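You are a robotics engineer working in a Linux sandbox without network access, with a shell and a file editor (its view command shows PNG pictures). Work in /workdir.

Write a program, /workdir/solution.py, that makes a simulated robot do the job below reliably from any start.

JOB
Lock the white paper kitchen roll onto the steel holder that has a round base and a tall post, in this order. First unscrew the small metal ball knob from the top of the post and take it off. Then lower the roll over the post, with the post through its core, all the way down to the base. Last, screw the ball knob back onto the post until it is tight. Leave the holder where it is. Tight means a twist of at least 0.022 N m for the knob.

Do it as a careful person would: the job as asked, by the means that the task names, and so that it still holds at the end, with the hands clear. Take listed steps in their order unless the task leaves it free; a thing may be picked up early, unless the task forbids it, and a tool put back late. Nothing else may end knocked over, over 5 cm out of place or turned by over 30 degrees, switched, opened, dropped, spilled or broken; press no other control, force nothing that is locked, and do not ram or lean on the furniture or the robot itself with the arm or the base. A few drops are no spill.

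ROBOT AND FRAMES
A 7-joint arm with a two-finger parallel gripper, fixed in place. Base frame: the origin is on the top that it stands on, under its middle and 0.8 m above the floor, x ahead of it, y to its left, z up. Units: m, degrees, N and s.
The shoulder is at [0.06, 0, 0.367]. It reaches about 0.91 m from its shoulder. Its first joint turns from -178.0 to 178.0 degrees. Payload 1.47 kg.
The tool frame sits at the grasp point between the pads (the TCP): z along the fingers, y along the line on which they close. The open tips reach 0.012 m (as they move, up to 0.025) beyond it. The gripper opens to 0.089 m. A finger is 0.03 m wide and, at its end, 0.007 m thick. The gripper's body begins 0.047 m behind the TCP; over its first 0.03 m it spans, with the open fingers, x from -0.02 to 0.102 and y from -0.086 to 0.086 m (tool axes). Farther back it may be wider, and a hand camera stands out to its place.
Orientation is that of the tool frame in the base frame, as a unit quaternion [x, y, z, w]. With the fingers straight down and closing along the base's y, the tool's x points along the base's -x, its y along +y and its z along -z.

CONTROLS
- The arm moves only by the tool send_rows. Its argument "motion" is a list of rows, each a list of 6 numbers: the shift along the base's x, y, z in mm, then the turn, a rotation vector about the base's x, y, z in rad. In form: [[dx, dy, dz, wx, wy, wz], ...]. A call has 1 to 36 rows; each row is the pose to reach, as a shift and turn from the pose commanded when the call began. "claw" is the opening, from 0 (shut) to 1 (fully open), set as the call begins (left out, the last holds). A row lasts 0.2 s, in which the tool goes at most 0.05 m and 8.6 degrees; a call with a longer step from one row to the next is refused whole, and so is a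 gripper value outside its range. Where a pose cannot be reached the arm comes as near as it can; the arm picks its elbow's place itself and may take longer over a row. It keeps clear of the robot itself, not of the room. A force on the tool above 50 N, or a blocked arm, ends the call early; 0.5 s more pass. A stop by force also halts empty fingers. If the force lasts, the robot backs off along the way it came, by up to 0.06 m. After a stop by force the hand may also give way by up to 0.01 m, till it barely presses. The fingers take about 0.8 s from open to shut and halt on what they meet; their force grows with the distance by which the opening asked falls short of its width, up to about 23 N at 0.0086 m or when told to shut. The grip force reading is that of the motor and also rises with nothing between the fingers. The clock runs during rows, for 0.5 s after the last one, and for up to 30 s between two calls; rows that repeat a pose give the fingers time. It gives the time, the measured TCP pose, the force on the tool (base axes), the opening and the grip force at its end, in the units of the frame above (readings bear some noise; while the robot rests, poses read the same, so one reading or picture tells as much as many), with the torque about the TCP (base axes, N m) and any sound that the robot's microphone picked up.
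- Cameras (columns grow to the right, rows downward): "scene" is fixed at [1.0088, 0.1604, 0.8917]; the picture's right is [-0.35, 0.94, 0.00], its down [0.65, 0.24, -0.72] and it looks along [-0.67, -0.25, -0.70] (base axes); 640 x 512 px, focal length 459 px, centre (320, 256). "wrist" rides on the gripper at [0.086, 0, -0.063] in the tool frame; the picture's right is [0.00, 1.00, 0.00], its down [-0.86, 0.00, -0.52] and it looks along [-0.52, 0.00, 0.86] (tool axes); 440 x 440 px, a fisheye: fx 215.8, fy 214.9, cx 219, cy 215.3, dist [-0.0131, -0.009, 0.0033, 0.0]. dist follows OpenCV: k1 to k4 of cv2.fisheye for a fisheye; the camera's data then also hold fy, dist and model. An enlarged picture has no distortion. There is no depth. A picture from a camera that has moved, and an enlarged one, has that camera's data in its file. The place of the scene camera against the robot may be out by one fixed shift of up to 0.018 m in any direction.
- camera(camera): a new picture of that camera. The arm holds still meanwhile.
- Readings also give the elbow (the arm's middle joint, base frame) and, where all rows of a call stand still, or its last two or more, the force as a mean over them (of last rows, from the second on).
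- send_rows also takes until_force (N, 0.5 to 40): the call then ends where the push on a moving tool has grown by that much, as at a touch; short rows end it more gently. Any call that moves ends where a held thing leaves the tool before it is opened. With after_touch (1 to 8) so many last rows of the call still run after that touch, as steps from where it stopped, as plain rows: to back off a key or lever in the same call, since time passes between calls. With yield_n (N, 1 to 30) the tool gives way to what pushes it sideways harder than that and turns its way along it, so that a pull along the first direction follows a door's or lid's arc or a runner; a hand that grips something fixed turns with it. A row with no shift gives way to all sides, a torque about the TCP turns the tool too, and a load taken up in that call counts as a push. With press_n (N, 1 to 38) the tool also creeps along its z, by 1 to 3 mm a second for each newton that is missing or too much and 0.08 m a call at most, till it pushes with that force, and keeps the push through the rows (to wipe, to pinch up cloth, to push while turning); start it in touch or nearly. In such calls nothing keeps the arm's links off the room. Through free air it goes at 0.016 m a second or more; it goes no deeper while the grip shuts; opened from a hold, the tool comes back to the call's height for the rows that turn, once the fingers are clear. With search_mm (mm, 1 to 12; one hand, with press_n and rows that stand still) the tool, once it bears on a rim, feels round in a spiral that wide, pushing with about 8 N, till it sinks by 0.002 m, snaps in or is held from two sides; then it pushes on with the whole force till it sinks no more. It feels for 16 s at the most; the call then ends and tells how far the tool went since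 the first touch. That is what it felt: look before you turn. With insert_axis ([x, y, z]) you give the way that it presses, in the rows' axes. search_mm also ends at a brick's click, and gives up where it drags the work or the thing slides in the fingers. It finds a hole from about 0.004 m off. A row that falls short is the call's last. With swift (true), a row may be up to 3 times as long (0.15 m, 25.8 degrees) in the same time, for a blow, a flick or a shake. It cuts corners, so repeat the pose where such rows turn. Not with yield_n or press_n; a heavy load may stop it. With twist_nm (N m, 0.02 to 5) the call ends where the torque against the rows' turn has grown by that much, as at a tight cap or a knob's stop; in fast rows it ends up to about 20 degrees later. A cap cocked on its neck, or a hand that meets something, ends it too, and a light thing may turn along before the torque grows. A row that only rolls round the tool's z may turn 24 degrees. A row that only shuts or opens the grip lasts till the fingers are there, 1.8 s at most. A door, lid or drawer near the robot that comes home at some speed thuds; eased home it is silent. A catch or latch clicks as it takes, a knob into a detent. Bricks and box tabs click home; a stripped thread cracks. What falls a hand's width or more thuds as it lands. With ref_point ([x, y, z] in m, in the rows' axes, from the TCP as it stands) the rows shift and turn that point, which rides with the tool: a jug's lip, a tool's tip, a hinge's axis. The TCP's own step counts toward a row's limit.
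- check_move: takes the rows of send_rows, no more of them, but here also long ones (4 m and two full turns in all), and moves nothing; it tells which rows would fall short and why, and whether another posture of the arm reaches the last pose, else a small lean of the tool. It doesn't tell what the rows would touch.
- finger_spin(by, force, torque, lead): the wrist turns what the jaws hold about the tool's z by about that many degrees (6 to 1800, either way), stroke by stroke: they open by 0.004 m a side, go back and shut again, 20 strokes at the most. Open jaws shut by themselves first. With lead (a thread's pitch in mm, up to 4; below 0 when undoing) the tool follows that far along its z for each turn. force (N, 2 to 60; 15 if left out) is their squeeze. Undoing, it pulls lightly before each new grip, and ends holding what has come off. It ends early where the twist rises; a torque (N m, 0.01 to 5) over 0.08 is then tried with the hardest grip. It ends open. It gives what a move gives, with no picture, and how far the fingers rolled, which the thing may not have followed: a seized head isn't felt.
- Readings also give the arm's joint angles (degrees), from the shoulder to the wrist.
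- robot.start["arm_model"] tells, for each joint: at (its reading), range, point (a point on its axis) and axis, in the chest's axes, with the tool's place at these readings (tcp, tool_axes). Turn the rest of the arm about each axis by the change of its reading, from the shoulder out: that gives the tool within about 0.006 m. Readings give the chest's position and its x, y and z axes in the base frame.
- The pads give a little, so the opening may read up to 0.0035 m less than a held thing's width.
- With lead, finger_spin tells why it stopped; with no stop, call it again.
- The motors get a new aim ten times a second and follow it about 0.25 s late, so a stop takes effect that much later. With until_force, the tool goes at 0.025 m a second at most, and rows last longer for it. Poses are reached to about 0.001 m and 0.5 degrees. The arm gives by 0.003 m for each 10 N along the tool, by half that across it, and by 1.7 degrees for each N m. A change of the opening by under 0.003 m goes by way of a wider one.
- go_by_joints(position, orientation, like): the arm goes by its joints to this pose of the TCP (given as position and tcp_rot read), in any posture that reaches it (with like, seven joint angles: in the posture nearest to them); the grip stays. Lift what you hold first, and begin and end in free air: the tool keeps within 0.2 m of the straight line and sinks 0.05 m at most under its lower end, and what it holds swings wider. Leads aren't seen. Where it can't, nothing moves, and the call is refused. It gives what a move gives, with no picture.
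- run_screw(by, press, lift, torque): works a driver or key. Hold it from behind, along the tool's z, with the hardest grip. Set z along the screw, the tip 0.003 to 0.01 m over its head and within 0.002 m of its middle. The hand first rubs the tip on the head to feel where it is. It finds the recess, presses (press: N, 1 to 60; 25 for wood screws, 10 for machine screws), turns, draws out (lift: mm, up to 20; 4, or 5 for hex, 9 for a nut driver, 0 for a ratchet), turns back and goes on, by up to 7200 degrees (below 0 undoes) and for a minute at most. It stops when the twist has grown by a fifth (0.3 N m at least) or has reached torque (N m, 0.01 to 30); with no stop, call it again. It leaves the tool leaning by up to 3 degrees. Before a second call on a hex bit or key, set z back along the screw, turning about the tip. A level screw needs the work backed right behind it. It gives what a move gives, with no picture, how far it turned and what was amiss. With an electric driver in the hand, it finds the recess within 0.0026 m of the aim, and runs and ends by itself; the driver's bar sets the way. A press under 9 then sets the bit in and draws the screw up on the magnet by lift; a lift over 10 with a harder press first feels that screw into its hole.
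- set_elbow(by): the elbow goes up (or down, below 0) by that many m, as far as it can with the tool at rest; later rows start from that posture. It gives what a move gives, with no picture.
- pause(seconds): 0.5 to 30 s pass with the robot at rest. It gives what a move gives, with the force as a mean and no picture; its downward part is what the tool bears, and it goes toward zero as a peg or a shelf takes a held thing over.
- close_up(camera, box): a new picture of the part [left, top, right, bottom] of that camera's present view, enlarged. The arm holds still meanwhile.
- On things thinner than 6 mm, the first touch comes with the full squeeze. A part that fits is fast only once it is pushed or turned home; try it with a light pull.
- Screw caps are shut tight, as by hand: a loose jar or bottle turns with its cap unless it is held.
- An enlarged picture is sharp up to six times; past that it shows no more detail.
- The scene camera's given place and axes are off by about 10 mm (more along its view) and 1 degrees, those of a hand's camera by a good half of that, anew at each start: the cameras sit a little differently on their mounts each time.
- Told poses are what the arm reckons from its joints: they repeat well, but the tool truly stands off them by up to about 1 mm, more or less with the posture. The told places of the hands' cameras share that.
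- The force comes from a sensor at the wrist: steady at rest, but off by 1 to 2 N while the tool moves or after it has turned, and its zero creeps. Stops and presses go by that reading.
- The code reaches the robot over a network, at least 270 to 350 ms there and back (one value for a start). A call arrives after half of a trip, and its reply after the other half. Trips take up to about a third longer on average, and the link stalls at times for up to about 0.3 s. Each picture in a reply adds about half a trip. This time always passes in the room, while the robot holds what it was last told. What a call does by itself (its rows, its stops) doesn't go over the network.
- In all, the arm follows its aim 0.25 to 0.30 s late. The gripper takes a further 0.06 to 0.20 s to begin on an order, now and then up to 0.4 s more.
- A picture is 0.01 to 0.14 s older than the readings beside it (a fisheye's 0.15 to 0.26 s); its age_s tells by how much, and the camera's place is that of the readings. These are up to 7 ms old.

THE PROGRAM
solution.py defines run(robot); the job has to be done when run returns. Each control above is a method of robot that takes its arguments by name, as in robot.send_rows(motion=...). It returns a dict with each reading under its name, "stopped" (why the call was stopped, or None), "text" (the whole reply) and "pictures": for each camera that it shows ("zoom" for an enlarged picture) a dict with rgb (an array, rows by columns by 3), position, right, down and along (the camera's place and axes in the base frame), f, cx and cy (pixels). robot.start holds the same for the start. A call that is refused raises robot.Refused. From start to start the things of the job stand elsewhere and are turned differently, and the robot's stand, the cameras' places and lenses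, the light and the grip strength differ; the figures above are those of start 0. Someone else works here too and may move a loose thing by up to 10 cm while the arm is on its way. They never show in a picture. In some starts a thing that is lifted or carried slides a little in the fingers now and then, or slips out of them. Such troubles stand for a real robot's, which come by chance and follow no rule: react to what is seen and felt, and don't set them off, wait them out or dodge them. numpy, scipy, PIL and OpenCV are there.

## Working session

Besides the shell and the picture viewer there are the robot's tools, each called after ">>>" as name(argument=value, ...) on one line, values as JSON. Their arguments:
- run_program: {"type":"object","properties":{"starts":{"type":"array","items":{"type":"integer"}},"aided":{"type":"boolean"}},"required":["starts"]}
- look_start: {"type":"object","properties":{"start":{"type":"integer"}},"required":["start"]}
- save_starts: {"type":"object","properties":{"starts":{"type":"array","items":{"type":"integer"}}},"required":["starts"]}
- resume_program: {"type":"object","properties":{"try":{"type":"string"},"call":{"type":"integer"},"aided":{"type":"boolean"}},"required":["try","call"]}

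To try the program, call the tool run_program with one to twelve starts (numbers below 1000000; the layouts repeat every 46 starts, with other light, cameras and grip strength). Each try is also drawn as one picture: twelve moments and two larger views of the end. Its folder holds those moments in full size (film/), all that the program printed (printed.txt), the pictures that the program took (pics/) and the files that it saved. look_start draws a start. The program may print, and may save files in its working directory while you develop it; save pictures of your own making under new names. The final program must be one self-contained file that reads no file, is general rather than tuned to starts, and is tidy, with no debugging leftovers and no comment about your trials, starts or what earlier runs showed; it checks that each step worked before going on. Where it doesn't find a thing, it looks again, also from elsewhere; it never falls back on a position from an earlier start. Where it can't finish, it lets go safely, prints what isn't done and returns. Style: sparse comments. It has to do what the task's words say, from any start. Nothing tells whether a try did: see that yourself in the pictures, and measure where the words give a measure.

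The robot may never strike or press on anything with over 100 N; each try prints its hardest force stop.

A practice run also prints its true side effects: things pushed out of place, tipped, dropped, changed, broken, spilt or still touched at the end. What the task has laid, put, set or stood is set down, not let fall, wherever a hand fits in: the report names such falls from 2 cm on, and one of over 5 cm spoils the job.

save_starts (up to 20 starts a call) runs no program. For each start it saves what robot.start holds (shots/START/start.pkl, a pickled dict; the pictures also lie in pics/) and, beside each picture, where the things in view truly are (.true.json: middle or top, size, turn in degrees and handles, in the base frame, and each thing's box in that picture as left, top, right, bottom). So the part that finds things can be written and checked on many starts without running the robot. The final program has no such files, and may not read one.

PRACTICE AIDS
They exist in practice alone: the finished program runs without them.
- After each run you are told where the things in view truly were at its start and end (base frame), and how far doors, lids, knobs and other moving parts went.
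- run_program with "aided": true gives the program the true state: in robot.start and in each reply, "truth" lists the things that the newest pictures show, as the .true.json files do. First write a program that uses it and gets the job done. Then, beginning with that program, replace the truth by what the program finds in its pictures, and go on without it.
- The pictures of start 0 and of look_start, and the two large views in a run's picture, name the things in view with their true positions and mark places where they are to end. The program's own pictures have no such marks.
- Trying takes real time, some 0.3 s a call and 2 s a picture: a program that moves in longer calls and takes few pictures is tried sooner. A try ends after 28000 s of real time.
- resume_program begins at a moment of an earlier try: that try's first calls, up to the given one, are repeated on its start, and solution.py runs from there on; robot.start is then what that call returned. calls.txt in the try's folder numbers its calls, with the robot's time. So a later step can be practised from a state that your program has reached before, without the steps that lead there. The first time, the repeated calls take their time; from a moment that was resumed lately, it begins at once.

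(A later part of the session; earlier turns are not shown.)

>>> run_program(starts=[0,4,6,8,15,26], aided=true)

```text
start 0: the program ran to its end; ended at 825 s after 292 calls; force stops 0; side effects: none; picture: runs/013_start0/film.png
truly, at the start (base frame, m): kitchen roll stand middle [0.302, -0.07, 0.138], turned -73.0 degrees; kitchen roll middle [0.739, -0.04, 0.113], turned 85.0 degrees; knob middle [0.302, -0.07, 0.275], turned -73.0 degrees
truly, at the end (base frame, m): kitchen roll stand middle [0.302, -0.07, 0.138], turned -91.0 degrees; kitchen roll middle [0.306, -0.064, 0.125], turned -35.0 degrees; knob middle [0.302, -0.07, 0.275], turned -176.0 degrees
Not done: screwing the knob back on tight (the knob does not get tight).

start 4: the program ran to its end; ended at 989 s after 309 calls; force stops 0; side effects: none; picture: runs/013_start4/film.png
truly, at the start (base frame, m): kitchen roll stand middle [0.231, -0.045, 0.138], turned -121.0 degrees; kitchen roll middle [0.426, 0.015, 0.113], turned -141.0 degrees; knob middle [0.231, -0.045, 0.275], turned -121.0 degrees
truly, at the end (base frame, m): kitchen roll stand middle [0.231, -0.045, 0.138], turned -138.0 degrees; kitchen roll middle [0.235, -0.04, 0.125], turned 95.0 degrees; knob middle [0.231, -0.045, 0.275], turned 150.0 degrees
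Not done: screwing the knob back on tight (the knob does not get tight).

start 6: the program ran to its end; ended at 498 s after 131 calls; force stops 0; side effects: roll stand/cap tipped; roll stand/cap on the floor; picture: runs/013_start6/film.png
truly, at the start (base frame, m): kitchen roll stand middle [0.149, -0.18, 0.138], turned 63.0 degrees; kitchen roll middle [0.47, -0.444, 0.113], turned -126.0 degrees; knob middle [0.149, -0.18, 0.275], turned 63.0 degrees
truly, at the end (base frame, m): kitchen roll stand middle [0.146, -0.183, 0.138], turned 68.0 degrees; kitchen roll middle [0.152, -0.178, 0.125], turned 128.0 degrees
the knob slipped out of the fingers; looking for it
the knob is no longer on the post; looking for it
Not done: screwing the knob back on tight (the arm was stopped in row 7: the held thing left the tool; the commanded pose is now the measured one).

start 8: the program ran to its end; ended at 342 s after 89 calls; force stops 0; side effects: none; picture: runs/013_start8/film.png
truly, at the start (base frame, m): kitchen roll stand middle [0.445, 0.049, 0.138], turned 171.0 degrees; kitchen roll middle [0.661, -0.024, 0.113], turned 60.0 degrees; knob middle [0.445, 0.049, 0.275], turned 171.0 degrees
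truly, at the end (base frame, m): kitchen roll stand middle [0.443, 0.046, 0.138], turned 170.0 degrees; kitchen roll middle [0.709, 0.038, 0.05], turned 94.0 degrees
truly, parts that move: drip tray slides from 0 (shut) to 85 (open) mm: 0 at the start, 0 to 0 on the way, 0 at the end
the roll slipped out of the fingers; looking for it
Not done: lowering the roll over the post; screwing the knob back on tight (the roll was not found).

start 15: the program ran to its end; ended at 482 s after 109 calls; force stops 0; side effects: none; picture: runs/013_start15/film.png
truly, at the start (base frame, m): kitchen roll stand middle [0.227, -0.012, 0.138], turned -123.0 degrees; kitchen roll middle [0.729, 0.01, 0.113], turned 81.0 degrees; knob middle [0.227, -0.012, 0.275], turned -123.0 degrees
truly, at the end (base frame, m): kitchen roll stand middle [0.227, -0.013, 0.138], turned -124.0 degrees; kitchen roll middle [0.22, -0.008, 0.148], turned -9.0 degrees; plastic board middle [-0.044, 0.561, 0.052], turned 3.0 degrees
truly, parts that move: drip tray slides from 0 (shut) to 85 (open) mm: 0 at the start, 0 to 0 on the way, 0 at the end
the knob slipped out of the fingers; looking for it
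Not done: lowering the roll over the post; screwing the knob back on tight (the roll was not found).

start 26: the program ran to its end; ended at 824 s after 313 calls; force stops 0; side effects: none; picture: runs/013_start26/film.png
truly, at the start (base frame, m): kitchen roll stand middle [0.009, 0.622, 0.138], turned -110.0 degrees; kitchen roll middle [0.059, 0.284, 0.113], turned -161.0 degrees
truly, at the end (base frame, m): kitchen roll stand middle [0.006, 0.621, 0.138], turned 170.0 degrees; kitchen roll middle [0.001, 0.621, 0.125], turned 128.0 degrees; knob middle [0.006, 0.621, 0.275], turned 44.0 degrees
Not done: screwing the knob back on tight (the knob does not get tight).
```

```bash
cd /workdir; grep -v '^  \. ' runs/013_start0/log.txt | cut -c1-220 | head -90; echo; grep -n "fingers\|STEP" runs/013_start0/log.txt | head; awk '/seated at/{f=1} f' runs/013_start0/log.txt | cut -c1-210 | head -70
```

```text
STEP finding the holder and the roll
scene [(0.46, array([ 0.3261, -0.0741,  0.    ])), (0.19, array([-0.4219, -0.7381,  0.    ])), (0.17, array([0.4301, 0.3259, 0.    ]))]
pick_out [0.55, 0.34, 0.29, 0.24] 0.58 [ 0.295  -0.0694 -0.0069]
pick_out [0.53, 0.3, 0.14, 0.12] 0.59 [ 0.2955 -0.0712 -0.0077]
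measure 0.76 0.58 [ 0.2973 -0.067   0.2616]
measure 0.85 0.76 [ 0.2966 -0.0696 -0.0032]
pick_out [0.41, 0.25, 0.13, 0.1] 0.45 [ 0.3023 -0.065  -0.0081]
measure 0.68 0.57 [ 0.3047 -0.0656  0.2607]
measure 0.85 0.78 [ 0.3033 -0.0648 -0.0041]
pick_out [0.57, 0.24, 0.2, 0.19] 0.62 [ 0.3094 -0.068  -0.011 ]
measure 0.63 0.59 [ 0.3065 -0.0732  0.2614]
measure 0.85 0.84 [ 0.3083 -0.0716 -0.0045]
mount [-0.0022  0.0049 -0.0023 -0.0017  0.0056 -0.0015] post [ 0.302  -0.0702  0.    ] worst 0.79 err [-0.     -0.0002]
scene [(0.7, array([ 0.7461, -0.0501,  0.    ])), (0.41, array([ 0.0101, -0.1101,  0.    ])), (0.37, array([0.4581, 0.1859, 0.    ]))]
pick_out [0.73, 0.21, 0.21, 0.21] 0.75 [ 0.7398 -0.043  -0.0054]
parking 0.0567 0.0991 0.0567 [0.584 0.044 0.   ]
STEP taking the knob off
measure 0.7 0.66 [ 0.3026 -0.0702  0.2635]
turns 2210.0
parking 0.0567 0.0991 0.0567 [0.584 0.044 0.   ]
pick_out [0.77, 0.23, 0.23, 0.2] 0.78 [ 0.7393 -0.0429 -0.0019]
measure 0.66 0.68 [0.5823 0.0436 0.0722]
held knob [-0.002  -0.0003  0.0279] true (array([0.0002, 0.0001, 0.0256]), 1)
STEP lowering the roll over the post
pick_out [0.75, 0.21, 0.21, 0.21] 0.77 [ 0.7398 -0.0417  0.0001]
pick_out [0.71, 0.1, 0.06, 0.03] 0.73 [ 0.7391 -0.0404 -0.002 ]
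roll err [-0.0002 -0.0005] [ 0.7388 -0.0405 -0.0013]
held roll 0.5592 [-0.0008  0.0308  0.2288] [ 0.0004  0.0061 -1.    ] mid [-0.0007  0.0315  0.1163] true (array([-0.0005,  0.0319,  0.1159]), 0)
pick_out [0.35, 0.19, 0.16, 0.14] 0.37 [ 0.303  -0.0672 -0.009 ]
measure 0.55 0.55 [ 0.3022 -0.0706  0.0013]
base off [ 0.     -0.0003  0.    ]
left to fall 0.0157
pick_out [0.73, 0.21, 0.18, 0.15] 0.73 [ 0.3039 -0.0624  0.0099]
roll on? 0.7338 [0.0039 0.0062 0.0138]
STEP screwing the knob back on tight
pick_out [0.73, 0.43, 0.4, 0.4] 0.76 [ 0.5812  0.0449 -0.0103]
measure 0.81 0.81 [ 0.5803  0.0444 -0.0155]
measure 0.86 0.75 [0.5851 0.0444 0.0013]
knob err [ 0.0002 -0.0007]
measure 0.72 0.83 [ 0.3016 -0.0701 -0.0011]
stud off [0.0002 0.0004 0.    ] [0.0002 0.0002]
measure 0.66 0.63 [ 0.3011 -0.0707  0.3014]
held knob [-0.001   0.0002  0.0286] true (array([0.001 , 0.0005, 0.0265]), 0)
seated at True 0.2727 [-0.4 -0.1  0.3]
measure 0.71 0.83 [ 0.3016 -0.0701 -0.0013]
stud off [0.0001 0.0001 0.    ] [0.0003 0.0002]
measure 0.67 0.63 [ 0.301  -0.0702  0.3018]
held knob [-0.0013 -0.0001  0.0287] true (array([ 0.0011, -0.0002,  0.026 ]), 0)
seated at True 0.2726 [-0.3  0.   0.4]
measure 0.71 0.82 [ 0.3017 -0.07   -0.0009]
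stud off [-0.  0. -0.] [0.0002 0.0003]
measure 0.67 0.66 [ 0.301  -0.07    0.3012]
held knob [-0.0012 -0.0001  0.0283] true (array([0.0009, 0.    , 0.026 ]), 0)
seated at True 0.268 [-0.5  0.1  0.2]
twist -0.01
twist -0.04
twist -0.03
twist -0.04
twist -0.02
twist 0.02
twist 0.0
twist 0.01
twist -0.02
twist -0.04
twist -0.02
twist -0.03
twist -0.03
twist -0.02
twist -0.01
twist -0.01
twist -0.02
twist -0.03
twist -0.02
twist -0.02
twist -0.02
twist -0.05
twist -0.01
twist -0.05
twist -0.01
twist -0.01
twist -0.01
twist -0.01
twist -0.02
twist -0.02
twist -0.01
twist -0.03
twist -0.02
twist -0.02
twist -0.03
twist -0.01

2:STEP finding the holder and the roll
25:STEP taking the knob off
54:STEP lowering the roll over the post
86:STEP screwing the knob back on tight
seated at True 0.2727 [-0.4 -0.1  0.3]
  . 368.1 [0.3031, -0.0692, 0.3296] J [-4, -46, -10, 154, -7, 72, -37] F [0.1, -0.1, -0.5] T 0.0 op 0.032    
  . 369.8 [0.3022, -0.0696, 0.3305] J [-4, -47, -10, 154, -8, 73, -38] F [0.0, 0.1, -0.6] T 0.0 op 0.032    
measure 0.71 0.83 [ 0.3016 -0.0701 -0.0013]
stud off [0.0001 0.0001 0.    ] [0.0003 0.0002]
measure 0.67 0.63 [ 0.301  -0.0702  0.3018]
held knob [-0.0013 -0.0001  0.0287] true (array([ 0.0011, -0.0002,  0.026 ]), 0)
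  . 373.8 [0.3036, -0.0693, 0.3095] J [-4, -46, -10, 157, -8, 68, -37] F [0.3, -0.3, -0.4] T 0.0 op 0.032    
  . 375.1 [0.3035, -0.0693, 0.3092] J [-4, -45, -10, 156, -8, 69, -37] F [-0.1, -0.1, -0.3] T 0.0 op 0.032    
  . 376.4 [0.3035, -0.0693, 0.3103] J [-4, -46, -10, 156, -8, 69, -38] F [0.1, 0.1, -0.6] T -0.01 op 0.032    
  . 380.3 [0.3032, -0.0691, 0.3013] J [-4, -46, -10, 158, -8, 67, -37] F [-0.3, 0.0, 0.4] T 0.0 op 0.032 stopped in row 14: the force on the tool changed by as much    [('stand', [0.302, -0.07, 0.138], 0, -73.0
seated at True 0.2726 [-0.3  0.   0.4]
  . 382.0 [0.3032, -0.0689, 0.3301] J [-4, -47, -10, 154, -8, 72, -37] F [-0.5, -0.4, 0.0] T 0.0 op 0.032    
  . 383.8 [0.3024, -0.0695, 0.3295] J [-4, -46, -10, 153, -7, 73, -38] F [0.0, -0.1, -0.2] T 0.0 op 0.032    
measure 0.71 0.82 [ 0.3017 -0.07   -0.0009]
stud off [-0.  0. -0.] [0.0002 0.0003]
measure 0.67 0.66 [ 0.301  -0.07    0.3012]
held knob [-0.0012 -0.0001  0.0283] true (array([0.0009, 0.    , 0.026 ]), 0)
  . 387.5 [0.3024, -0.07, 0.3093] J [-4, -46, -10, 157, -8, 69, -37] F [-0.1, -0.2, -0.4] T 0.0 op 0.032    
  . 388.9 [0.3025, -0.07, 0.3094] J [-4, -46, -10, 157, -8, 69, -37] F [-0.2, -0.1, -0.3] T 0.0 op 0.032    
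  . 390.3 [0.3011, -0.0695, 0.309] J [-4, -46, -10, 157, -8, 69, -38] F [-0.2, -0.1, -0.3] T 0.01 op 0.032    
  . 395.0 [0.3016, -0.0702, 0.2963] J [-4, -45, -11, 159, -8, 66, -38] F [-0.5, 0.1, 0.2] T 0.0 op 0.032 stopped in row 19: the force on the tool changed by as much    [('stand', [0.302, -0.07, 0.138], 0, -73.0
seated at True 0.268 [-0.5  0.1  0.2]
  . 398.5 [0.3019, -0.0694, 0.296] J [-25, -45, 8, 159, 7, 66, 39] F [-1.3, -2.1, 0.4] T 0.0 op 0.032    
  . 400.9 [0.3027, -0.0691, 0.296] J [-25, -45, 8, 159, 7, 66, 39] F [-0.19, -0.35, 0.56] T -0.02 op 0.042    
  . 402.2 [0.3018, -0.0693, 0.2971] J [-25, -45, 9, 158, 6, 66, 39] F [0.2, 0.1, 0.4] T -0.02 op 0.042    
  . 403.6 [0.3022, -0.0704, 0.2959] J [-26, -45, 8, 159, 7, 66, 39] F [-0.2, -0.3, 0.6] T 0.0 op 0.042    
  . 404.9 [0.3019, -0.069, 0.2969] J [-25, -46, 8, 159, 6, 66, 39] F [-0.2, 0.0, 0.8] T -0.02 op 0.042    
  . 480.9 [0.3017, -0.0696, 0.2944] J [41, -67, -46, 156, -42, 84, -61] F [0.12, 0.21, 1.03] T -0.03 op 0.0484  935.0  
  . 528.0 [0.3017, -0.0696, 0.2926] J [-8, -46, -7, 160, -5, 65, 88] F [0.13, 0.35, 0.97] T -0.02 op 0.0472  725.0  
  . 530.8 [0.3022, -0.07, 0.2929] J [26, -54, -36, 157, -29, 74, -32] F [0.0, 0.0, -0.1] T -0.01 op 0.0423    
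  . 532.1 [0.3019, -0.0688, 0.2898] J [25, -54, -36, 158, -30, 73, -32] F [0.3, 0.3, 0.1] T -0.01 op 0.0423    
  . 533.4 [0.3023, -0.0699, 0.2899] J [25, -54, -36, 158, -30, 73, -32] F [-0.2, 0.1, 0.1] T -0.01 op 0.0423    
  . 534.8 [0.3021, -0.0698, 0.291] J [25, -55, -36, 158, -30, 73, -32] F [0.1, 0.1, 0.0] T 0.0 op 0.0423    
  . 537.3 [0.3019, -0.0697, 0.2909] J [25, -55, -36, 158, -30, 73, -32] F [-1.11, 0.76, 0.42] T 0.0 op 0.0308    
  . 545.4 [0.3019, -0.0697, 0.2903] J [-5, -45, -10, 160, -8, 65, 72] F [-0.1, 0.2, 0.8] T -0.01 op 0.0308    
  . 548.0 [0.3019, -0.0697, 0.2903] J [-5, -45, -10, 160, -8, 65, 72] F [-0.17, 0.25, 0.48] T -0.01 op 0.0423    
  . 550.6 [0.3021, -0.07, 0.2906] J [25, -55, -36, 158, -30, 73, -32] F [0.3, 0.2, -0.3] T 0.0 op 0.0423    
  . 551.9 [0.3022, -0.0697, 0.2903] J [25, -54, -35, 158, -30, 73, -32] F [0.1, 0.1, -0.1] T -0.01 op 0.0423    
  . 554.4 [0.302, -0.0696, 0.2903] J [25, -54, -35, 158, -30, 73, -32] F [-0.12, 0.15, 0.25] T 0.0 op 0.0324    
  . 563.3 [0.3019, -0.0699, 0.2899] J [-4, -45, -11, 159, -8, 65, 72] F [0.4, 0.0, 0.7] T 0.0 op 0.0324    
  . 566.4 [0.302, -0.07, 0.2902] J [-4, -45, -11, 159, -8, 65, 72] F [0.02, 0.16, 0.02] T 0.0 op 0.0416    
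  . 568.9 [0.3018, -0.0697, 0.2904] J [25, -54, -36, 158, -30, 73, -32] F [-0.2, 0.1, -0.2] T 0.01 op 0.0416    
  . 570.2 [0.3024, -0.0695, 0.2902] J [25, -54, -36, 158, -30, 73, -32] F [-0.1, 0.2, -0.2] T 0.0 op 0.0416    
  . 571.5 [0.3026, -0.0693, 0.2902] J [26, -54, -36, 158, -30, 73, -32] F [-0.2, 0.3, -0.2] T -0.01 op 0.0416    
  . 572.8 [0.3018, -0.0698, 0.2902] J [25, -54, -36, 158, -30, 73, -32] F [0.1, 0.1, -0.1] T 0.0 op 0.0416    
  . 575.5 [0.3019, -0.0699, 0.2902] J [25, -54, -36, 158, -30, 73, -32] F [0.17, -0.31, 0.12] T 0.01 op 0.0312    
  . 583.6 [0.302, -0.0696, 0.2898] J [-4, -45, -11, 160, -9, 65, 73] F [-0.6, 1.8, 0.7] T -0.01 op 0.0312    
  . 585.9 [0.3023, -0.0703, 0.2907] J [-4, -45, -11, 159, -9, 66, 73] F [-0.12, 0.23, 0.3] T 0.0 op 0.0423    
  . 588.5 [0.3018, -0.07, 0.2904] J [25, -55, -36, 158, -30, 73, -32] F [0.1, -0.3, -0.3] T 0.0 op 0.0423    
  . 589.8 [0.302, -0.07, 0.2901] J [25, -54, -36, 158, -30, 73, -32] F [0.1, 0.0, 0.1] T 0.0 op 0.0423    
  . 591.1 [0.3028, -0.0696, 0.2909] J [25, -54, -36, 158, -30, 73, -32] F [0.0, 0.1, 0.2] T 0.0 op 0.0423    
  . 592.5 [0.302, -0.0699, 0.2897] J [25, -54, -36, 158, -30, 73, -32] F [0.3, 0.0, 0.3] T 0.01 op 0.0423    
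  . 595.0 [0.3022, -0.0699, 0.2899] J [25, -54, -36, 158, -30, 73, -32] F [-0.12, 0.29, 0.31] T -0.01 op 0.0324    
  . 598.8 [0.3024, -0.07, 0.2898] J [18, -51, -31, 158, -24, 70, -10] F [0.3, 0.1, -0.1] T -0.01 op 0.0324 stopped in row 9: the torque grew by the amount asked; the c   [('stand', [0.302, -0.07, 0.138], 0, -72
  . 600.2 [0.3023, -0.07, 0.2898] J [18, -51, -31, 158, -24, 70, -10] F [0.59, 0.16, -0.11] T -0.02 op 0.0324    
twist -0.01
  . 601.5 [0.3023, -0.07, 0.2898] J [18, -50, -30, 158, -24, 70, -9] F [-0.7, -0.5, 0.7] T -0.04 op 0.0324 stopped in row 2: the torque grew by the amount asked; the c   [('stand', [0.302, -0.07, 0.138], 0, -72
  . 602.8 [0.3023, -0.07, 0.2898] J [18, -50, -30, 158, -24, 70, -9] F [-0.95, -0.47, 0.44] T -0.05 op 0.0324    
twist -0.04
  . 604.3 [0.3025, -0.07, 0.2899] J [17, -50, -30, 158, -24, 70, -6] F [0.1, 0.6, 0.0] T -0.03 op 0.032 stopped in row 3: the torque grew by the amount asked; the c   [('stand', [0.302, -0.07, 0.138], 0, -72.0)
  . 605.7 [0.3025, -0.07, 0.2899] J [17, -50, -30, 158, -24, 70, -6] F [0.17, 0.29, -0.03] T -0.04 op 0.032    
twist -0.03
  . 607.7 [0.3025, -0.0701, 0.2899] J [14, -49, -28, 158, -22, 69, 1] F [0.1, 0.0, 0.1] T -0.02 op 0.0312 stopped in row 4: the torque grew by the amount asked; the c   [('stand', [0.302, -0.07, 0.138], 0, -72.
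  . 609.1 [0.3025, -0.0701, 0.2899] J [14, -49, -28, 158, -22, 69, 1] F [0.08, -0.03, 0.12] T -0.05 op 0.0312    
twist -0.04
  . 611.7 [0.3025, -0.0701, 0.2899] J [14, -49, -28, 158, -22, 69, 1] F [0.23, -0.08, 0.06] T -0.01 op 0.0423    
  . 613.4 [0.3023, -0.0698, 0.2897] J [24, -53, -35, 158, -29, 73, -33] F [0.1, -0.5, 0.4] T -0.01 op 0.0423    
  . 614.8 [0.3023, -0.07, 0.2908] J [24, -53, -35, 158, -29, 73, -33] F [0.1, -0.5, 0.2] T 0.0 op 0.0423    
  . 616.1 [0.3022, -0.0699, 0.2907] J [24, -54, -35, 158, -29, 72, -33] F [0.2, 0.0, 0.3] T 0.01 op 0.0423    
```

```bash
cd /workdir; for s in 6 8 15; do echo == $s; grep -n -B3 -A2 "left the tool" runs/013_start$s/log.txt | cut -c1-330; done
```

```text
== 6
103-  . 398.3 [0.4155, -0.2921, 0.0269] J [-37, 35, -2, 128, 3, 17, -2] F [0.2, 0.2, 0.1] T 0.0 op 0.0502    
104-  . 400.8 [0.4152, -0.2918, 0.0268] J [-37, 35, -2, 128, 4, 17, -2] F [0.11, 0.05, 0.13] T 0.0 op 0.0319    
105-  . 405.1 [0.4153, -0.2921, 0.3299] J [-34, -2, -5, 118, 0, 63, 0] F [0.0, 0.2, -0.1] T 0.0 op 0.0319    
106:  . 407.7 [0.2491, -0.2518, 0.3299] J [-42, -32, -10, 145, -6, 66, -20] F [-0.2, -0.1, 0.2] T 0.0 op 0.0 stopped in row 9: the held thing left the tool; the commande   [('stand', [0.149, -0.18, 0.138], 0, 63.0), ('roll', [0.153, -0.177, 0.125], 0, 123.0), ('knob', [0.342, -0.285, 0.013], 0, -77.0)]
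107-  . 409.8 [0.2505, -0.2509, 0.3995] J [-41, -33, -9, 135, -5, 78, -20] F [0.1, -0.1, 0.1] T 0.0 op 0.0    
108-  . 411.4 [0.2495, -0.2518, 0.4] J [-52, -32, -1, 135, -1, 78, 1] F [0.1, 0.4, -0.4] T 0.01 op 0.0    
--
140-  . 488.3 [0.1486, -0.1812, 0.2959] J [3, -89, -44, 160, -45, 103, -7] F [0.4, -0.2, 0.1] T 0.0 op 0.0426    
141-  . 489.6 [0.1488, -0.1812, 0.2904] J [2, -89, -44, 161, -46, 103, -8] F [0.3, -0.1, -0.2] T 0.0 op 0.0426    
142-  . 492.3 [0.1488, -0.1812, 0.2904] J [2, -89, -44, 161, -46, 103, -8] F [0.13, 0.18, -0.29] T -0.01 op 0.0076    
143:  . 495.1 [0.1491, -0.1813, 0.3998] J [9, -79, -32, 143, -33, 110, -7] F [0.7, 0.3, -0.5] T -0.01 op 0.0 stopped in row 7: the held thing left the tool; the commande   [('stand', [0.146, -0.183, 0.138], 0, 68.0), ('roll', [0.152, -0.178, 0.125], 0, 128.0), ('knob', [0.148, -0.184, 0.288], 0, -125.0)]
144-Traceback (most recent call last):
145-  File "solution.py", line 1067, in put_knob_on
--
166-           ~~~~~~~~~^^^^^^^^^^^^^^^^^^
167-  File "solution.py", line 430, in send
168-    raise Trouble(f"the arm was {stopped}")
169:<run_path>.Trouble: the arm was stopped in row 7: the held thing left the tool; the commanded pose is now the measured one
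170-
171-  . 497.8 [0.1491, -0.1813, 0.3998] J [9, -79, -32, 143, -33, 110, -7] F [0.3, 0.22, -0.54] T -0.01 op 0.0448    
== 8
64-  . 273.5 [0.627, -0.0217, 0.2285] J [-4, 24, 2, 101, -1, 54, -89] F [0.12, -0.23, 0.72] T 0.0 op 0.03    
65-  . 275.5 [0.6268, -0.0219, 0.2475] J [-4, 23, 2, 100, -1, 57, -89] F [0.0, 0.1, -1.7] T 0.0 op 0.03    
66-  . 278.0 [0.6257, -0.0215, 0.3081] J [-4, 19, 2, 95, -1, 65, -89] F [-0.3, -0.2, -1.7] T 0.0 op 0.03    
67:  . 282.5 [0.4431, 0.0399, 0.5249] J [0, -15, 5, 100, 1, 95, -91] F [-0.3, -0.3, 0.4] T 0.0 op 0.0 stopped in row 18: the held thing left the tool; the command   [('stand', [0.443, 0.046, 0.138], 0, 170.0), ('roll', [0.709, 0.038, 0.05], 90, 94.0), ('knob', [0.339, -0.052, 0.013], 0, -28.0)]
68-  . 285.5 [0.4454, 0.049, 0.3286] J [2, -15, 5, 132, 2, 63, -91] F [-0.1, -0.1, 0.4] T 0.01 op 0.0884    
69-pick_out [0.27, 0.22, 0.14, 0.06] 0.28 [0.4343 0.0612 0.0209]
== 15
44-  . 337.9 [0.2265, -0.013, 0.3148] J [30, -76, -22, 164, -22, 91, -104] F [0.2, 0.0, 0.1] T 0.0 op 0.0326    
45-  . 339.1 [0.2267, -0.0127, 0.3302] J [30, -75, -21, 161, -21, 93, -104] F [0.2, -0.2, 0.1] T 0.0 op 0.0326    
46-parking 0.07 0.112 0.07 [0.544 0.068 0.   ]
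47:  . 342.1 [0.3361, -0.0006, 0.3298] J [26, -42, -22, 150, -15, 72, -72] F [0.2, 0.5, -0.1] T 0.01 op 0.0 stopped in row 10: the held thing left the tool; the command   [('stand', [0.227, -0.013, 0.138], 0, -124.0), ('roll', [0.729, 0.01, 0.113], 0, 81.0), ('knob', [0.253, -0.004, 0.025], 0, -94.0)]
48-  . 344.1 [0.3357, -0.0009, 0.3996] J [27, -43, -19, 139, -13, 83, -73] F [0.2, 0.8, 0.1] T 0.02 op 0.0    
49-STEP lowering the roll over the post
```

```bash
cd /workdir && ls && wc -l parts/* && cat parts/vision.py parts/things.py
```

```text
__pycache__
build.py
dev.py
keep.pkl
mont.py
mounts.pkl
off.py
parts
pics
pr.sh
runs
shots
solution.py
start0
t1.py
t2.py
t3.py
t4.py
t5.py
t6.py
t7.py
t8.py
t9.py
tab.py
   21 parts/dev.py
  545 parts/job.py
  231 parts/motion.py
   20 parts/things.py
  300 parts/vision.py
 1117 total
from copy import copy
from itertools import combinations

import cv2
import numpy as np
from scipy.optimize import least_squares
from scipy.spatial.transform import Rotation as Rot

UP = np.array([0.0, 0.0, 1.0])


def unit(v):
    return v / (np.linalg.norm(v, axis=-1, keepdims=True) + 1e-12)


def at(p, z):
    return np.array([p[0], p[1], z])


def apart(a, b):
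    return np.linalg.norm((a - b)[..., :2], axis=-1)


def wrap(angle):
    return (angle + 180.0) % 360.0 - 180.0


class Shape:
    """A round body: rows of (radius, height, part) from its foot up; part 0 is not looked for."""

    def __init__(self, profile, marks=(), grain=48):
        rows = np.array(profile, float)
        self.r, self.z, self.part = rows[:, 0], rows[:, 1], rows[:, 2].astype(int)
        self.marks, self.grain = marks, grain
        self.middle = 0.5 * (self.z[0] + self.z[-1])
        faces = unit(np.c_[np.diff(self.z), -np.diff(self.r)])
        self.faces = np.vstack([[0, -1], faces, [0, 1]])

    def outline(self, foot, axis, eye, fine=1):
        """Points, tangents and parts of the outline that an eye sees."""
        sight = eye - foot
        high = sight @ axis
        e1 = unit(sight - high * axis + 1e-9 * np.cross(axis, [1.0, 0.3, 0.0]))
        frame = np.array([e1, np.cross(axis, e1), axis])
        far = sight @ e1
        a = (np.arange(self.grain * fine) + 0.5) * 2 * np.pi / (self.grain * fine)
        c, s = np.cos(a), np.sin(a)
        out = []

        def ring(r, z, part, keep):
            out.append(np.c_[r * c, r * s, z + 0 * c, -s, c, 0 * c, part + 0 * c][keep])

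        for i, (r, z, part) in enumerate(zip(self.r, self.z, self.part)):
            lo, hi = self.faces[i], self.faces[i + 1]
            if part and lo[0] * hi[1] - lo[1] * hi[0] > 0:
                front = [n[0] * (far * c - r) + n[1] * (high - z) > 0 for n in (lo, hi)]
                ring(r, z, part, front[0] != front[1])
            if part and i + 1 < len(self.r) and hi[0] > 0.1:
                cos = (r - hi[1] / hi[0] * (high - z)) / max(far, 1e-6)
                dr, dz = self.r[i + 1] - r, self.z[i + 1] - z
                n = int(np.clip(np.hypot(dr, dz) / r * self.grain / 8, 1, 14) * fine)
                t = (np.arange(n) + 0.5) / n
                for sin in (np.sqrt(1 - cos ** 2) * np.array([1, -1]) if abs(cos) < 1 else ()):
                    along = np.tile([dr * cos, dr * sin, dz, part], (n, 1))
                    out.append(np.c_[(r + t * dr) * cos, (r + t * dr) * sin, z + t * dz, along])
        for r, z, part in self.marks:
            ring(r, z, part, slice(None))
        out = np.vstack(out)
        out = out[~self.hides(out[:, :3], np.array([far, 0, high]))]
        return foot + out[:, :3] @ frame, unit(out[:, 3:6]) @ frame, out[:, 6].astype(int)

    def hides(self, points, eye):
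        ray = eye - points
        rise = np.where(np.abs(ray[:, 2:]) < 1e-6, 1e-6, ray[:, 2:])
        ends = (self.z - points[:, 2:]) / rise
        lo, hi = np.minimum(ends[:, :-1], ends[:, 1:]), np.maximum(ends[:, :-1], ends[:, 1:])
        near = -np.sum(points[:, :2] * ray[:, :2], 1) / (np.sum(ray[:, :2] ** 2, 1) + 1e-12)
        t = np.hstack([ends, np.clip(near[:, None], lo, hi)])
        q = points[:, None] + t[..., None] * ray[:, None]
        solid = np.hstack([self.r + 0 * ends, np.interp(q[:, len(self.r):, 2], self.z, self.r)])
        return np.any((t > 1e-3) & (t < 1) & (np.hypot(q[..., 0], q[..., 1]) < solid - 2e-4), 1)


class View:
    """A picture with its camera. tool is the hand's orientation, for a camera that rides on it."""

    def __init__(self, picture, tool=Rot.identity(), mount=np.zeros(6)):
        self.pic, self.tool = picture, tool
        self.rgb = np.asarray(picture["rgb"])
        self.fisheye = picture.get("model") == "fisheye"
        self.aim(mount)
        h, w = self.rgb.shape[:2]
        self.valid = np.zeros((h, w), np.float32)
        self.valid[3:-3, 3:-3] = 1
        if self.fisheye:
            v, u = np.mgrid[:h, :w]
            self.valid *= (np.hypot(u - w / 2, v - h / 2) < 0.505 * w) & (v < 0.8 * h)
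        tone = np.sqrt(self.rgb.astype(np.float32) + 10)
        tone = cv2.GaussianBlur(tone, (0, 0), 0.7 if self.fisheye else 0.9)
        self.gx = cv2.Sobel(tone, cv2.CV_32F, 1, 0, scale=1 / 8)
        self.gy = cv2.Sobel(tone, cv2.CV_32F, 0, 1, scale=1 / 8)
        slope = np.sqrt((self.gx ** 2 + self.gy ** 2).mean(2))
        self.faint = float(np.clip(4 * np.percentile(slope[self.valid > 0], 25), 0.05, 0.16))

    def aim(self, mount):
        """mount: the camera's shift and turn, in tool axes, against what it tells."""
        self.eye = self.pic["position"] + self.tool.apply(mount[:3])
        told = np.array([self.pic[k] for k in ("right", "down", "along")], float)
        self.axes = Rot.from_rotvec(self.tool.apply(mount[3:])).apply(told)

    def squeezed(self, middle, factors):
        """This view of a soft thing that is scaled about middle by factors along the tool's axes."""
        flat = self.tool.as_matrix() @ np.diag(factors) @ self.tool.as_matrix().T
        view = copy(self)
        view.eye, view.axes = middle + np.linalg.solve(flat, self.eye - middle), self.axes @ flat
        return view

    def project(self, points):
        q = (points - self.eye) @ self.axes.T
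        p = self.pic
        if self.fisheye:
            r = np.hypot(q[..., 0], q[..., 1]) + 1e-9
            t = np.minimum(np.arctan2(r, q[..., 2]), 1.5)
            k, t2 = p["dist"], t * t
            scale = t * (1 + t2 * (k[0] + t2 * (k[1] + t2 * (k[2] + t2 * k[3])))) / r
        else:
            scale = 1 / np.maximum(q[..., 2], 1e-3)
        return np.stack([p["cx"] - 0.5 + p["f"] * q[..., 0] * scale,
                         p["cy"] - 0.5 + p.get("fy", p["f"]) * q[..., 1] * scale], -1)

    @staticmethod
    def sample(image, uv):
        return cv2.remap(image, np.atleast_2d(uv[..., 0]).astype(np.float32),
                         np.atleast_2d(uv[..., 1]).astype(np.float32), cv2.INTER_LINEAR)

    def sees(self, points):
        return self.sample(self.valid, self.project(np.atleast_2d(points)))[0] > 0.5

    def normals(self, points, tangents):
        d = unit(self.project(points + 1e-4 * tangents) - self.project(points))
        return np.c_[d[:, 1], -d[:, 0]]

    def grain(self, blur):
        """The edges' direction as a doubled angle, of length 1 where it is clear."""
        xx, yy, xy = [cv2.GaussianBlur(m.mean(2), (0, 0), blur)
                      for m in (self.gx ** 2, self.gy ** 2, self.gx * self.gy)]
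        weight = self.valid / (xx + yy + self.faint ** 2)
        return np.dstack([(xx - yy) * weight, 2 * xy * weight, self.valid])

    def edges(self, uv, normals, reach):
        """Distance along each normal to the likeliest edge, and that edge's strength (0 to 1)."""
        steps = np.arange(-int(reach) - 2, int(reach) + 3)
        line = uv[:, None] + steps[:, None] * normals[:, None]
        gx, gy = self.sample(self.gx, line), self.sample(self.gy, line)
        nx, ny = normals[:, :1, None], normals[:, 1:, None]
        across = np.sqrt(((gx * nx + gy * ny) ** 2).mean(2))
        along = np.sqrt(((gx * ny - gy * nx) ** 2).mean(2))
        left, mid, right = across[:, :-2], across[:, 1:-1], across[:, 2:]
        clean = np.maximum(mid - 2 * along[:, 1:-1], 0)
        strength = clean / (clean + self.faint) * (mid >= left) * (mid > right)
        strength = strength * self.sample(self.valid, line)[:, 1:-1]
        k = np.argmax(strength * np.exp(-0.5 * (steps[1:-1] / reach) ** 2), 1)
        i = np.arange(len(k))
        bend = np.minimum(left[i, k] - 2 * mid[i, k] + right[i, k], -1e-6)
        return steps[1:-1][k] + np.clip(0.5 * (left - right)[i, k] / bend, -0.5, 0.5), strength[i, k]


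def rate(view, field, shape, foot, axis, offsets):
    """How well the outline lies along the picture's edges at each offset: 0 by chance, 1 at best."""
    points, tangents, part = shape.outline(foot, axis, view.eye)
    n = view.normals(points, tangents)
    got = view.sample(field, view.project(points + offsets[:, None]))
    agree = got[..., 0] * (n[:, 0] ** 2 - n[:, 1] ** 2) + got[..., 1] * 2 * n[:, 0] * n[:, 1]
    parts = [agree[:, part == k].sum(1) / (0.5 * got[:, part == k, 2].sum(1) + 0.5 * np.sum(part == k) + 2)
             for k in np.unique(part)]
    return 0.6 * np.mean(parts, 0) + 0.4 * np.min(parts, 0) if parts else np.zeros(len(offsets))


def search(view, shape, centre, span, step, axis=UP, blur=1.0, keep=4, gap=0.04, where=None):
    """The places around centre, at its height, whose outline fits best: (score, foot), best first."""
    field = view.grain(blur)
    cells = int(np.ceil(span / (10 * step) - 0.5))
    within = np.mgrid[-4.5:5, -4.5:5, 0:1].reshape(3, -1).T * step
    scores, feet = [], []
    for cell in np.mgrid[-cells:cells + 1, -cells:cells + 1, 0:1].reshape(3, -1).T * 10 * step:
        foot = centre + cell
        if np.linalg.norm(cell) > span + 7 * step or (where and not where(foot)):
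            continue
        if view.sees(foot + np.outer([shape.z[0], shape.z[-1]], axis)).any():
            scores.append(rate(view, field, shape, foot, axis, within))
            feet.append(foot + within)
    found = []
    if scores:
        scores, feet = np.concatenate(scores), np.vstack(feet)
        while len(found) < keep and scores.max() > 0:
            best = int(np.argmax(scores))
            found.append((float(scores[best]), feet[best]))
            scores[np.linalg.norm(feet - feet[best], axis=1) < gap] = -1
    return found


def snap(view, shape, foot, axis, span, depth):
    """The best place within span across the line of sight and depth along it: (score, foot)."""
    sight = foot + shape.middle * axis - view.eye
    far = np.linalg.norm(sight)
    side = unit(np.cross(view.axes[1], sight))
    frame = np.array([side, np.cross(unit(sight), side), unit(sight)])
    pixel = far / view.pic["f"]
    for step in (max(span / 9, pixel), pixel):
        deep = min(step * far / shape.r.max(), depth / 2) + 1e-9
        n, m = int(np.ceil(span / step)), int(round(depth / deep))
        offsets = np.mgrid[-n:n + 1, -n:n + 1, -m:m + 1].reshape(3, -1).T * [step, step, deep] @ frame
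        scores = rate(view, view.grain(0.6 * step / pixel + 0.3), shape, foot, axis, offsets)
        foot, span, depth = foot + offsets[np.argmax(scores)], 1.5 * step, min(depth, 1.5 * deep)
    return float(scores.max()), foot


def fit(views, shape, foot, axis=UP, shift=(0.01, 0.01, 0.01), tilt=0.0, reach=4.0, use=None):
    """Pull a shape's outline onto the edges nearby. Gives its foot, its axis and the share matched."""
    middle = shape.middle
    pivot = foot + middle * axis
    across = unit(np.cross(axis, np.eye(3)[np.argmin(np.abs(axis))]))
    hinges = np.array([across, np.cross(axis, across)])
    spread = np.r_[shift, np.radians([tilt, tilt])]
    x = np.zeros(5)
    for width in list(np.geomspace(reach, 1.6, 6)) + [1.6]:
        centre = pivot + x[:3] * spread[:3]
        now = Rot.from_rotvec(x[3:] * spread[3:] @ hinges).apply(axis)
        rows, gaps, weights, hits = [], [], [], []
        for view in views:
            points, tangents, _ = shape.outline(centre - middle * now, now, view.eye, fine=3)
            keep = view.sees(points) & (use(view, points) if use else True)
            if keep.sum() < 8:
                continue
            points, n = points[keep], view.normals(points[keep], tangents[keep])
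            uv = view.project(points)
            gap, strength = view.edges(uv, n, width)
            moves = list(np.eye(3)) + [np.cross(h, points - centre) for h in hinges]
            slopes = [np.sum((view.project(points + 1e-5 * m) - uv) * n, 1) / 1e-5 for m in moves]
            rows.append(np.array(slopes).T * spread)
            gaps.append(gap)
            weights.append(strength)
            hits.append((np.abs(gap) < 1.3) & (strength > 0.3))
        if not rows:
            return foot, axis, 0.0
        rows, gaps, weights = np.vstack(rows), np.concatenate(gaps), np.concatenate(weights)
        dx = np.zeros(5)
        for soft in (0.6 * width, 0.4 * width, 0.3 * width, 0.3 * width):
            w = weights / (1 + ((gaps - rows @ dx) / soft) ** 2) ** 2 * 0.3
            dx = np.linalg.solve(rows.T @ (w[:, None] * rows) + np.eye(5), rows.T @ (w * gaps) - x)
        x += dx
    now = Rot.from_rotvec(x[3:] * spread[3:] @ hinges).apply(axis)
    return pivot + x[:3] * spread[:3] - middle * now, now, float(np.concatenate(hits).mean())


def slide(view, shape, foot, z):
    """Move a foot along the line of sight through the shape's middle to height z."""
    sight = foot + shape.middle * UP - view.eye
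    return foot + sight * (z - foot[2]) / sight[2]


def solve_mount(sightings, guess):
    """The hand camera's mount and the post's place from (view, seen point, true height, doubt in range)."""
    def misses(x):
        out = [x[:3] / 0.006, x[3:6] / 0.012]
        for view, seen, z, doubt in sightings:
            ray = Rot.from_rotvec(view.tool.apply(x[3:6])).apply(seen - view.eye)
            miss = view.eye + view.tool.apply(x[:3]) + ray - at(x[6:], z)
            deep = miss @ unit(ray)
            out += [(miss - deep * unit(ray)) / (0.002 * np.linalg.norm(ray)), [deep / doubt]]
        return np.concatenate(out)

    best = least_squares(misses, np.r_[np.zeros(6), guess[:2]], loss="soft_l1", x_scale=0.001)
    return best.x[:6], at(best.x[6:], 0), float(np.abs(best.fun[6:]).max())


def bare_table(views, cell=0.004):
    """The bare points of the table, and how far it is bare round each of them."""
    grid = np.mgrid[-0.4:0.95:cell, -0.8:0.8:cell, 0:1][..., 0].transpose(1, 2, 0)

    def near(image):
        return cv2.GaussianBlur(image.astype(np.float32), (0, 0), 0.016 / cell)

    maps = []
    for view in views:
        uv = view.project(grid)
        seen = view.sample(view.valid, uv) * (uv[..., 1] < 0.57 * len(view.rgb))
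        seen *= unit(view.eye - grid)[..., 2] > 0.55
        grey = cv2.GaussianBlur(view.sample(np.log(view.rgb.astype(np.float32) + 15).mean(2), uv), (0, 0), 0.8)
        maps.append((view.eye, near(seen) > 0.9, grey - near(grey)))

    # Only what lies in the table's plane looks the same from two places.
    agree, votes = np.zeros(grid.shape[:2]), np.zeros(grid.shape[:2])
    for (eye1, seen1, a), (eye2, seen2, b) in combinations(maps, 2):
        if apart(eye1, eye2) > 0.08:
            votes += seen1 & seen2
            agree += seen1 & seen2 & (near(a * b) > 0.8 * np.sqrt(near(a * a) * near(b * b)) + 0.004)
    bare = (agree >= 1) & (agree >= 0.4 * votes)
    room = cv2.distanceTransform(bare.astype(np.uint8), cv2.DIST_L2, 5) * cell
    return grid[bare], room[bare]


BASE_TOP, SEAT, STUD_TOP, ROLL_HEIGHT, ROLL_RADIUS, PITCH_MM = 0.012, 0.263, 0.275, 0.225, 0.0488, 1.25
BALL = [(0.0121, 0.0), (0.0121, 0.003), (0.0160, 0.010), (0.0160, 0.018), (0.0102, 0.025)]
KNOB = Shape([(r, z, 1) for r, z in BALL])
BASE = Shape([(0.072, 0.0, 0), (0.069, BASE_TOP, 0)], marks=[(0.069, BASE_TOP + 1e-4, 1)])
STUD = Shape([(0.006, 0.245, 1), (0.006, 0.262, 1), (0.004, 0.264, 1), (0.004, STUD_TOP, 1)],
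             marks=[(0.004, STUD_TOP + 1e-4, 2)])
HOLDER = Shape([(0.072, 0.0, 1), (0.071, 0.011, 1), (0.006, 0.014, 2), (0.006, 0.262, 0)]
               + [(r, z + SEAT, 3) for r, z in BALL], grain=32)
ROLL = Shape([(ROLL_RADIUS, 0.0, 1), (ROLL_RADIUS, ROLL_HEIGHT, 2)],
             marks=[(0.0197, ROLL_HEIGHT + 1e-4, 3)], grain=32)
HELD_ROLL = Shape([(ROLL_RADIUS, 0.0, 1), (ROLL_RADIUS, 0.01, 2), (ROLL_RADIUS, ROLL_HEIGHT, 0)],
                  marks=[(ROLL_RADIUS, ROLL_HEIGHT + 1e-4, 3), (0.0197, ROLL_HEIGHT + 1e-4, 4)])

JAWS = 0.089
TRAVEL = 0.40
HOVER = 0.33
KNOB_GRIP = 0.0265
WALL_GRIP = np.array([0.0, 0.032, 0.003])
```

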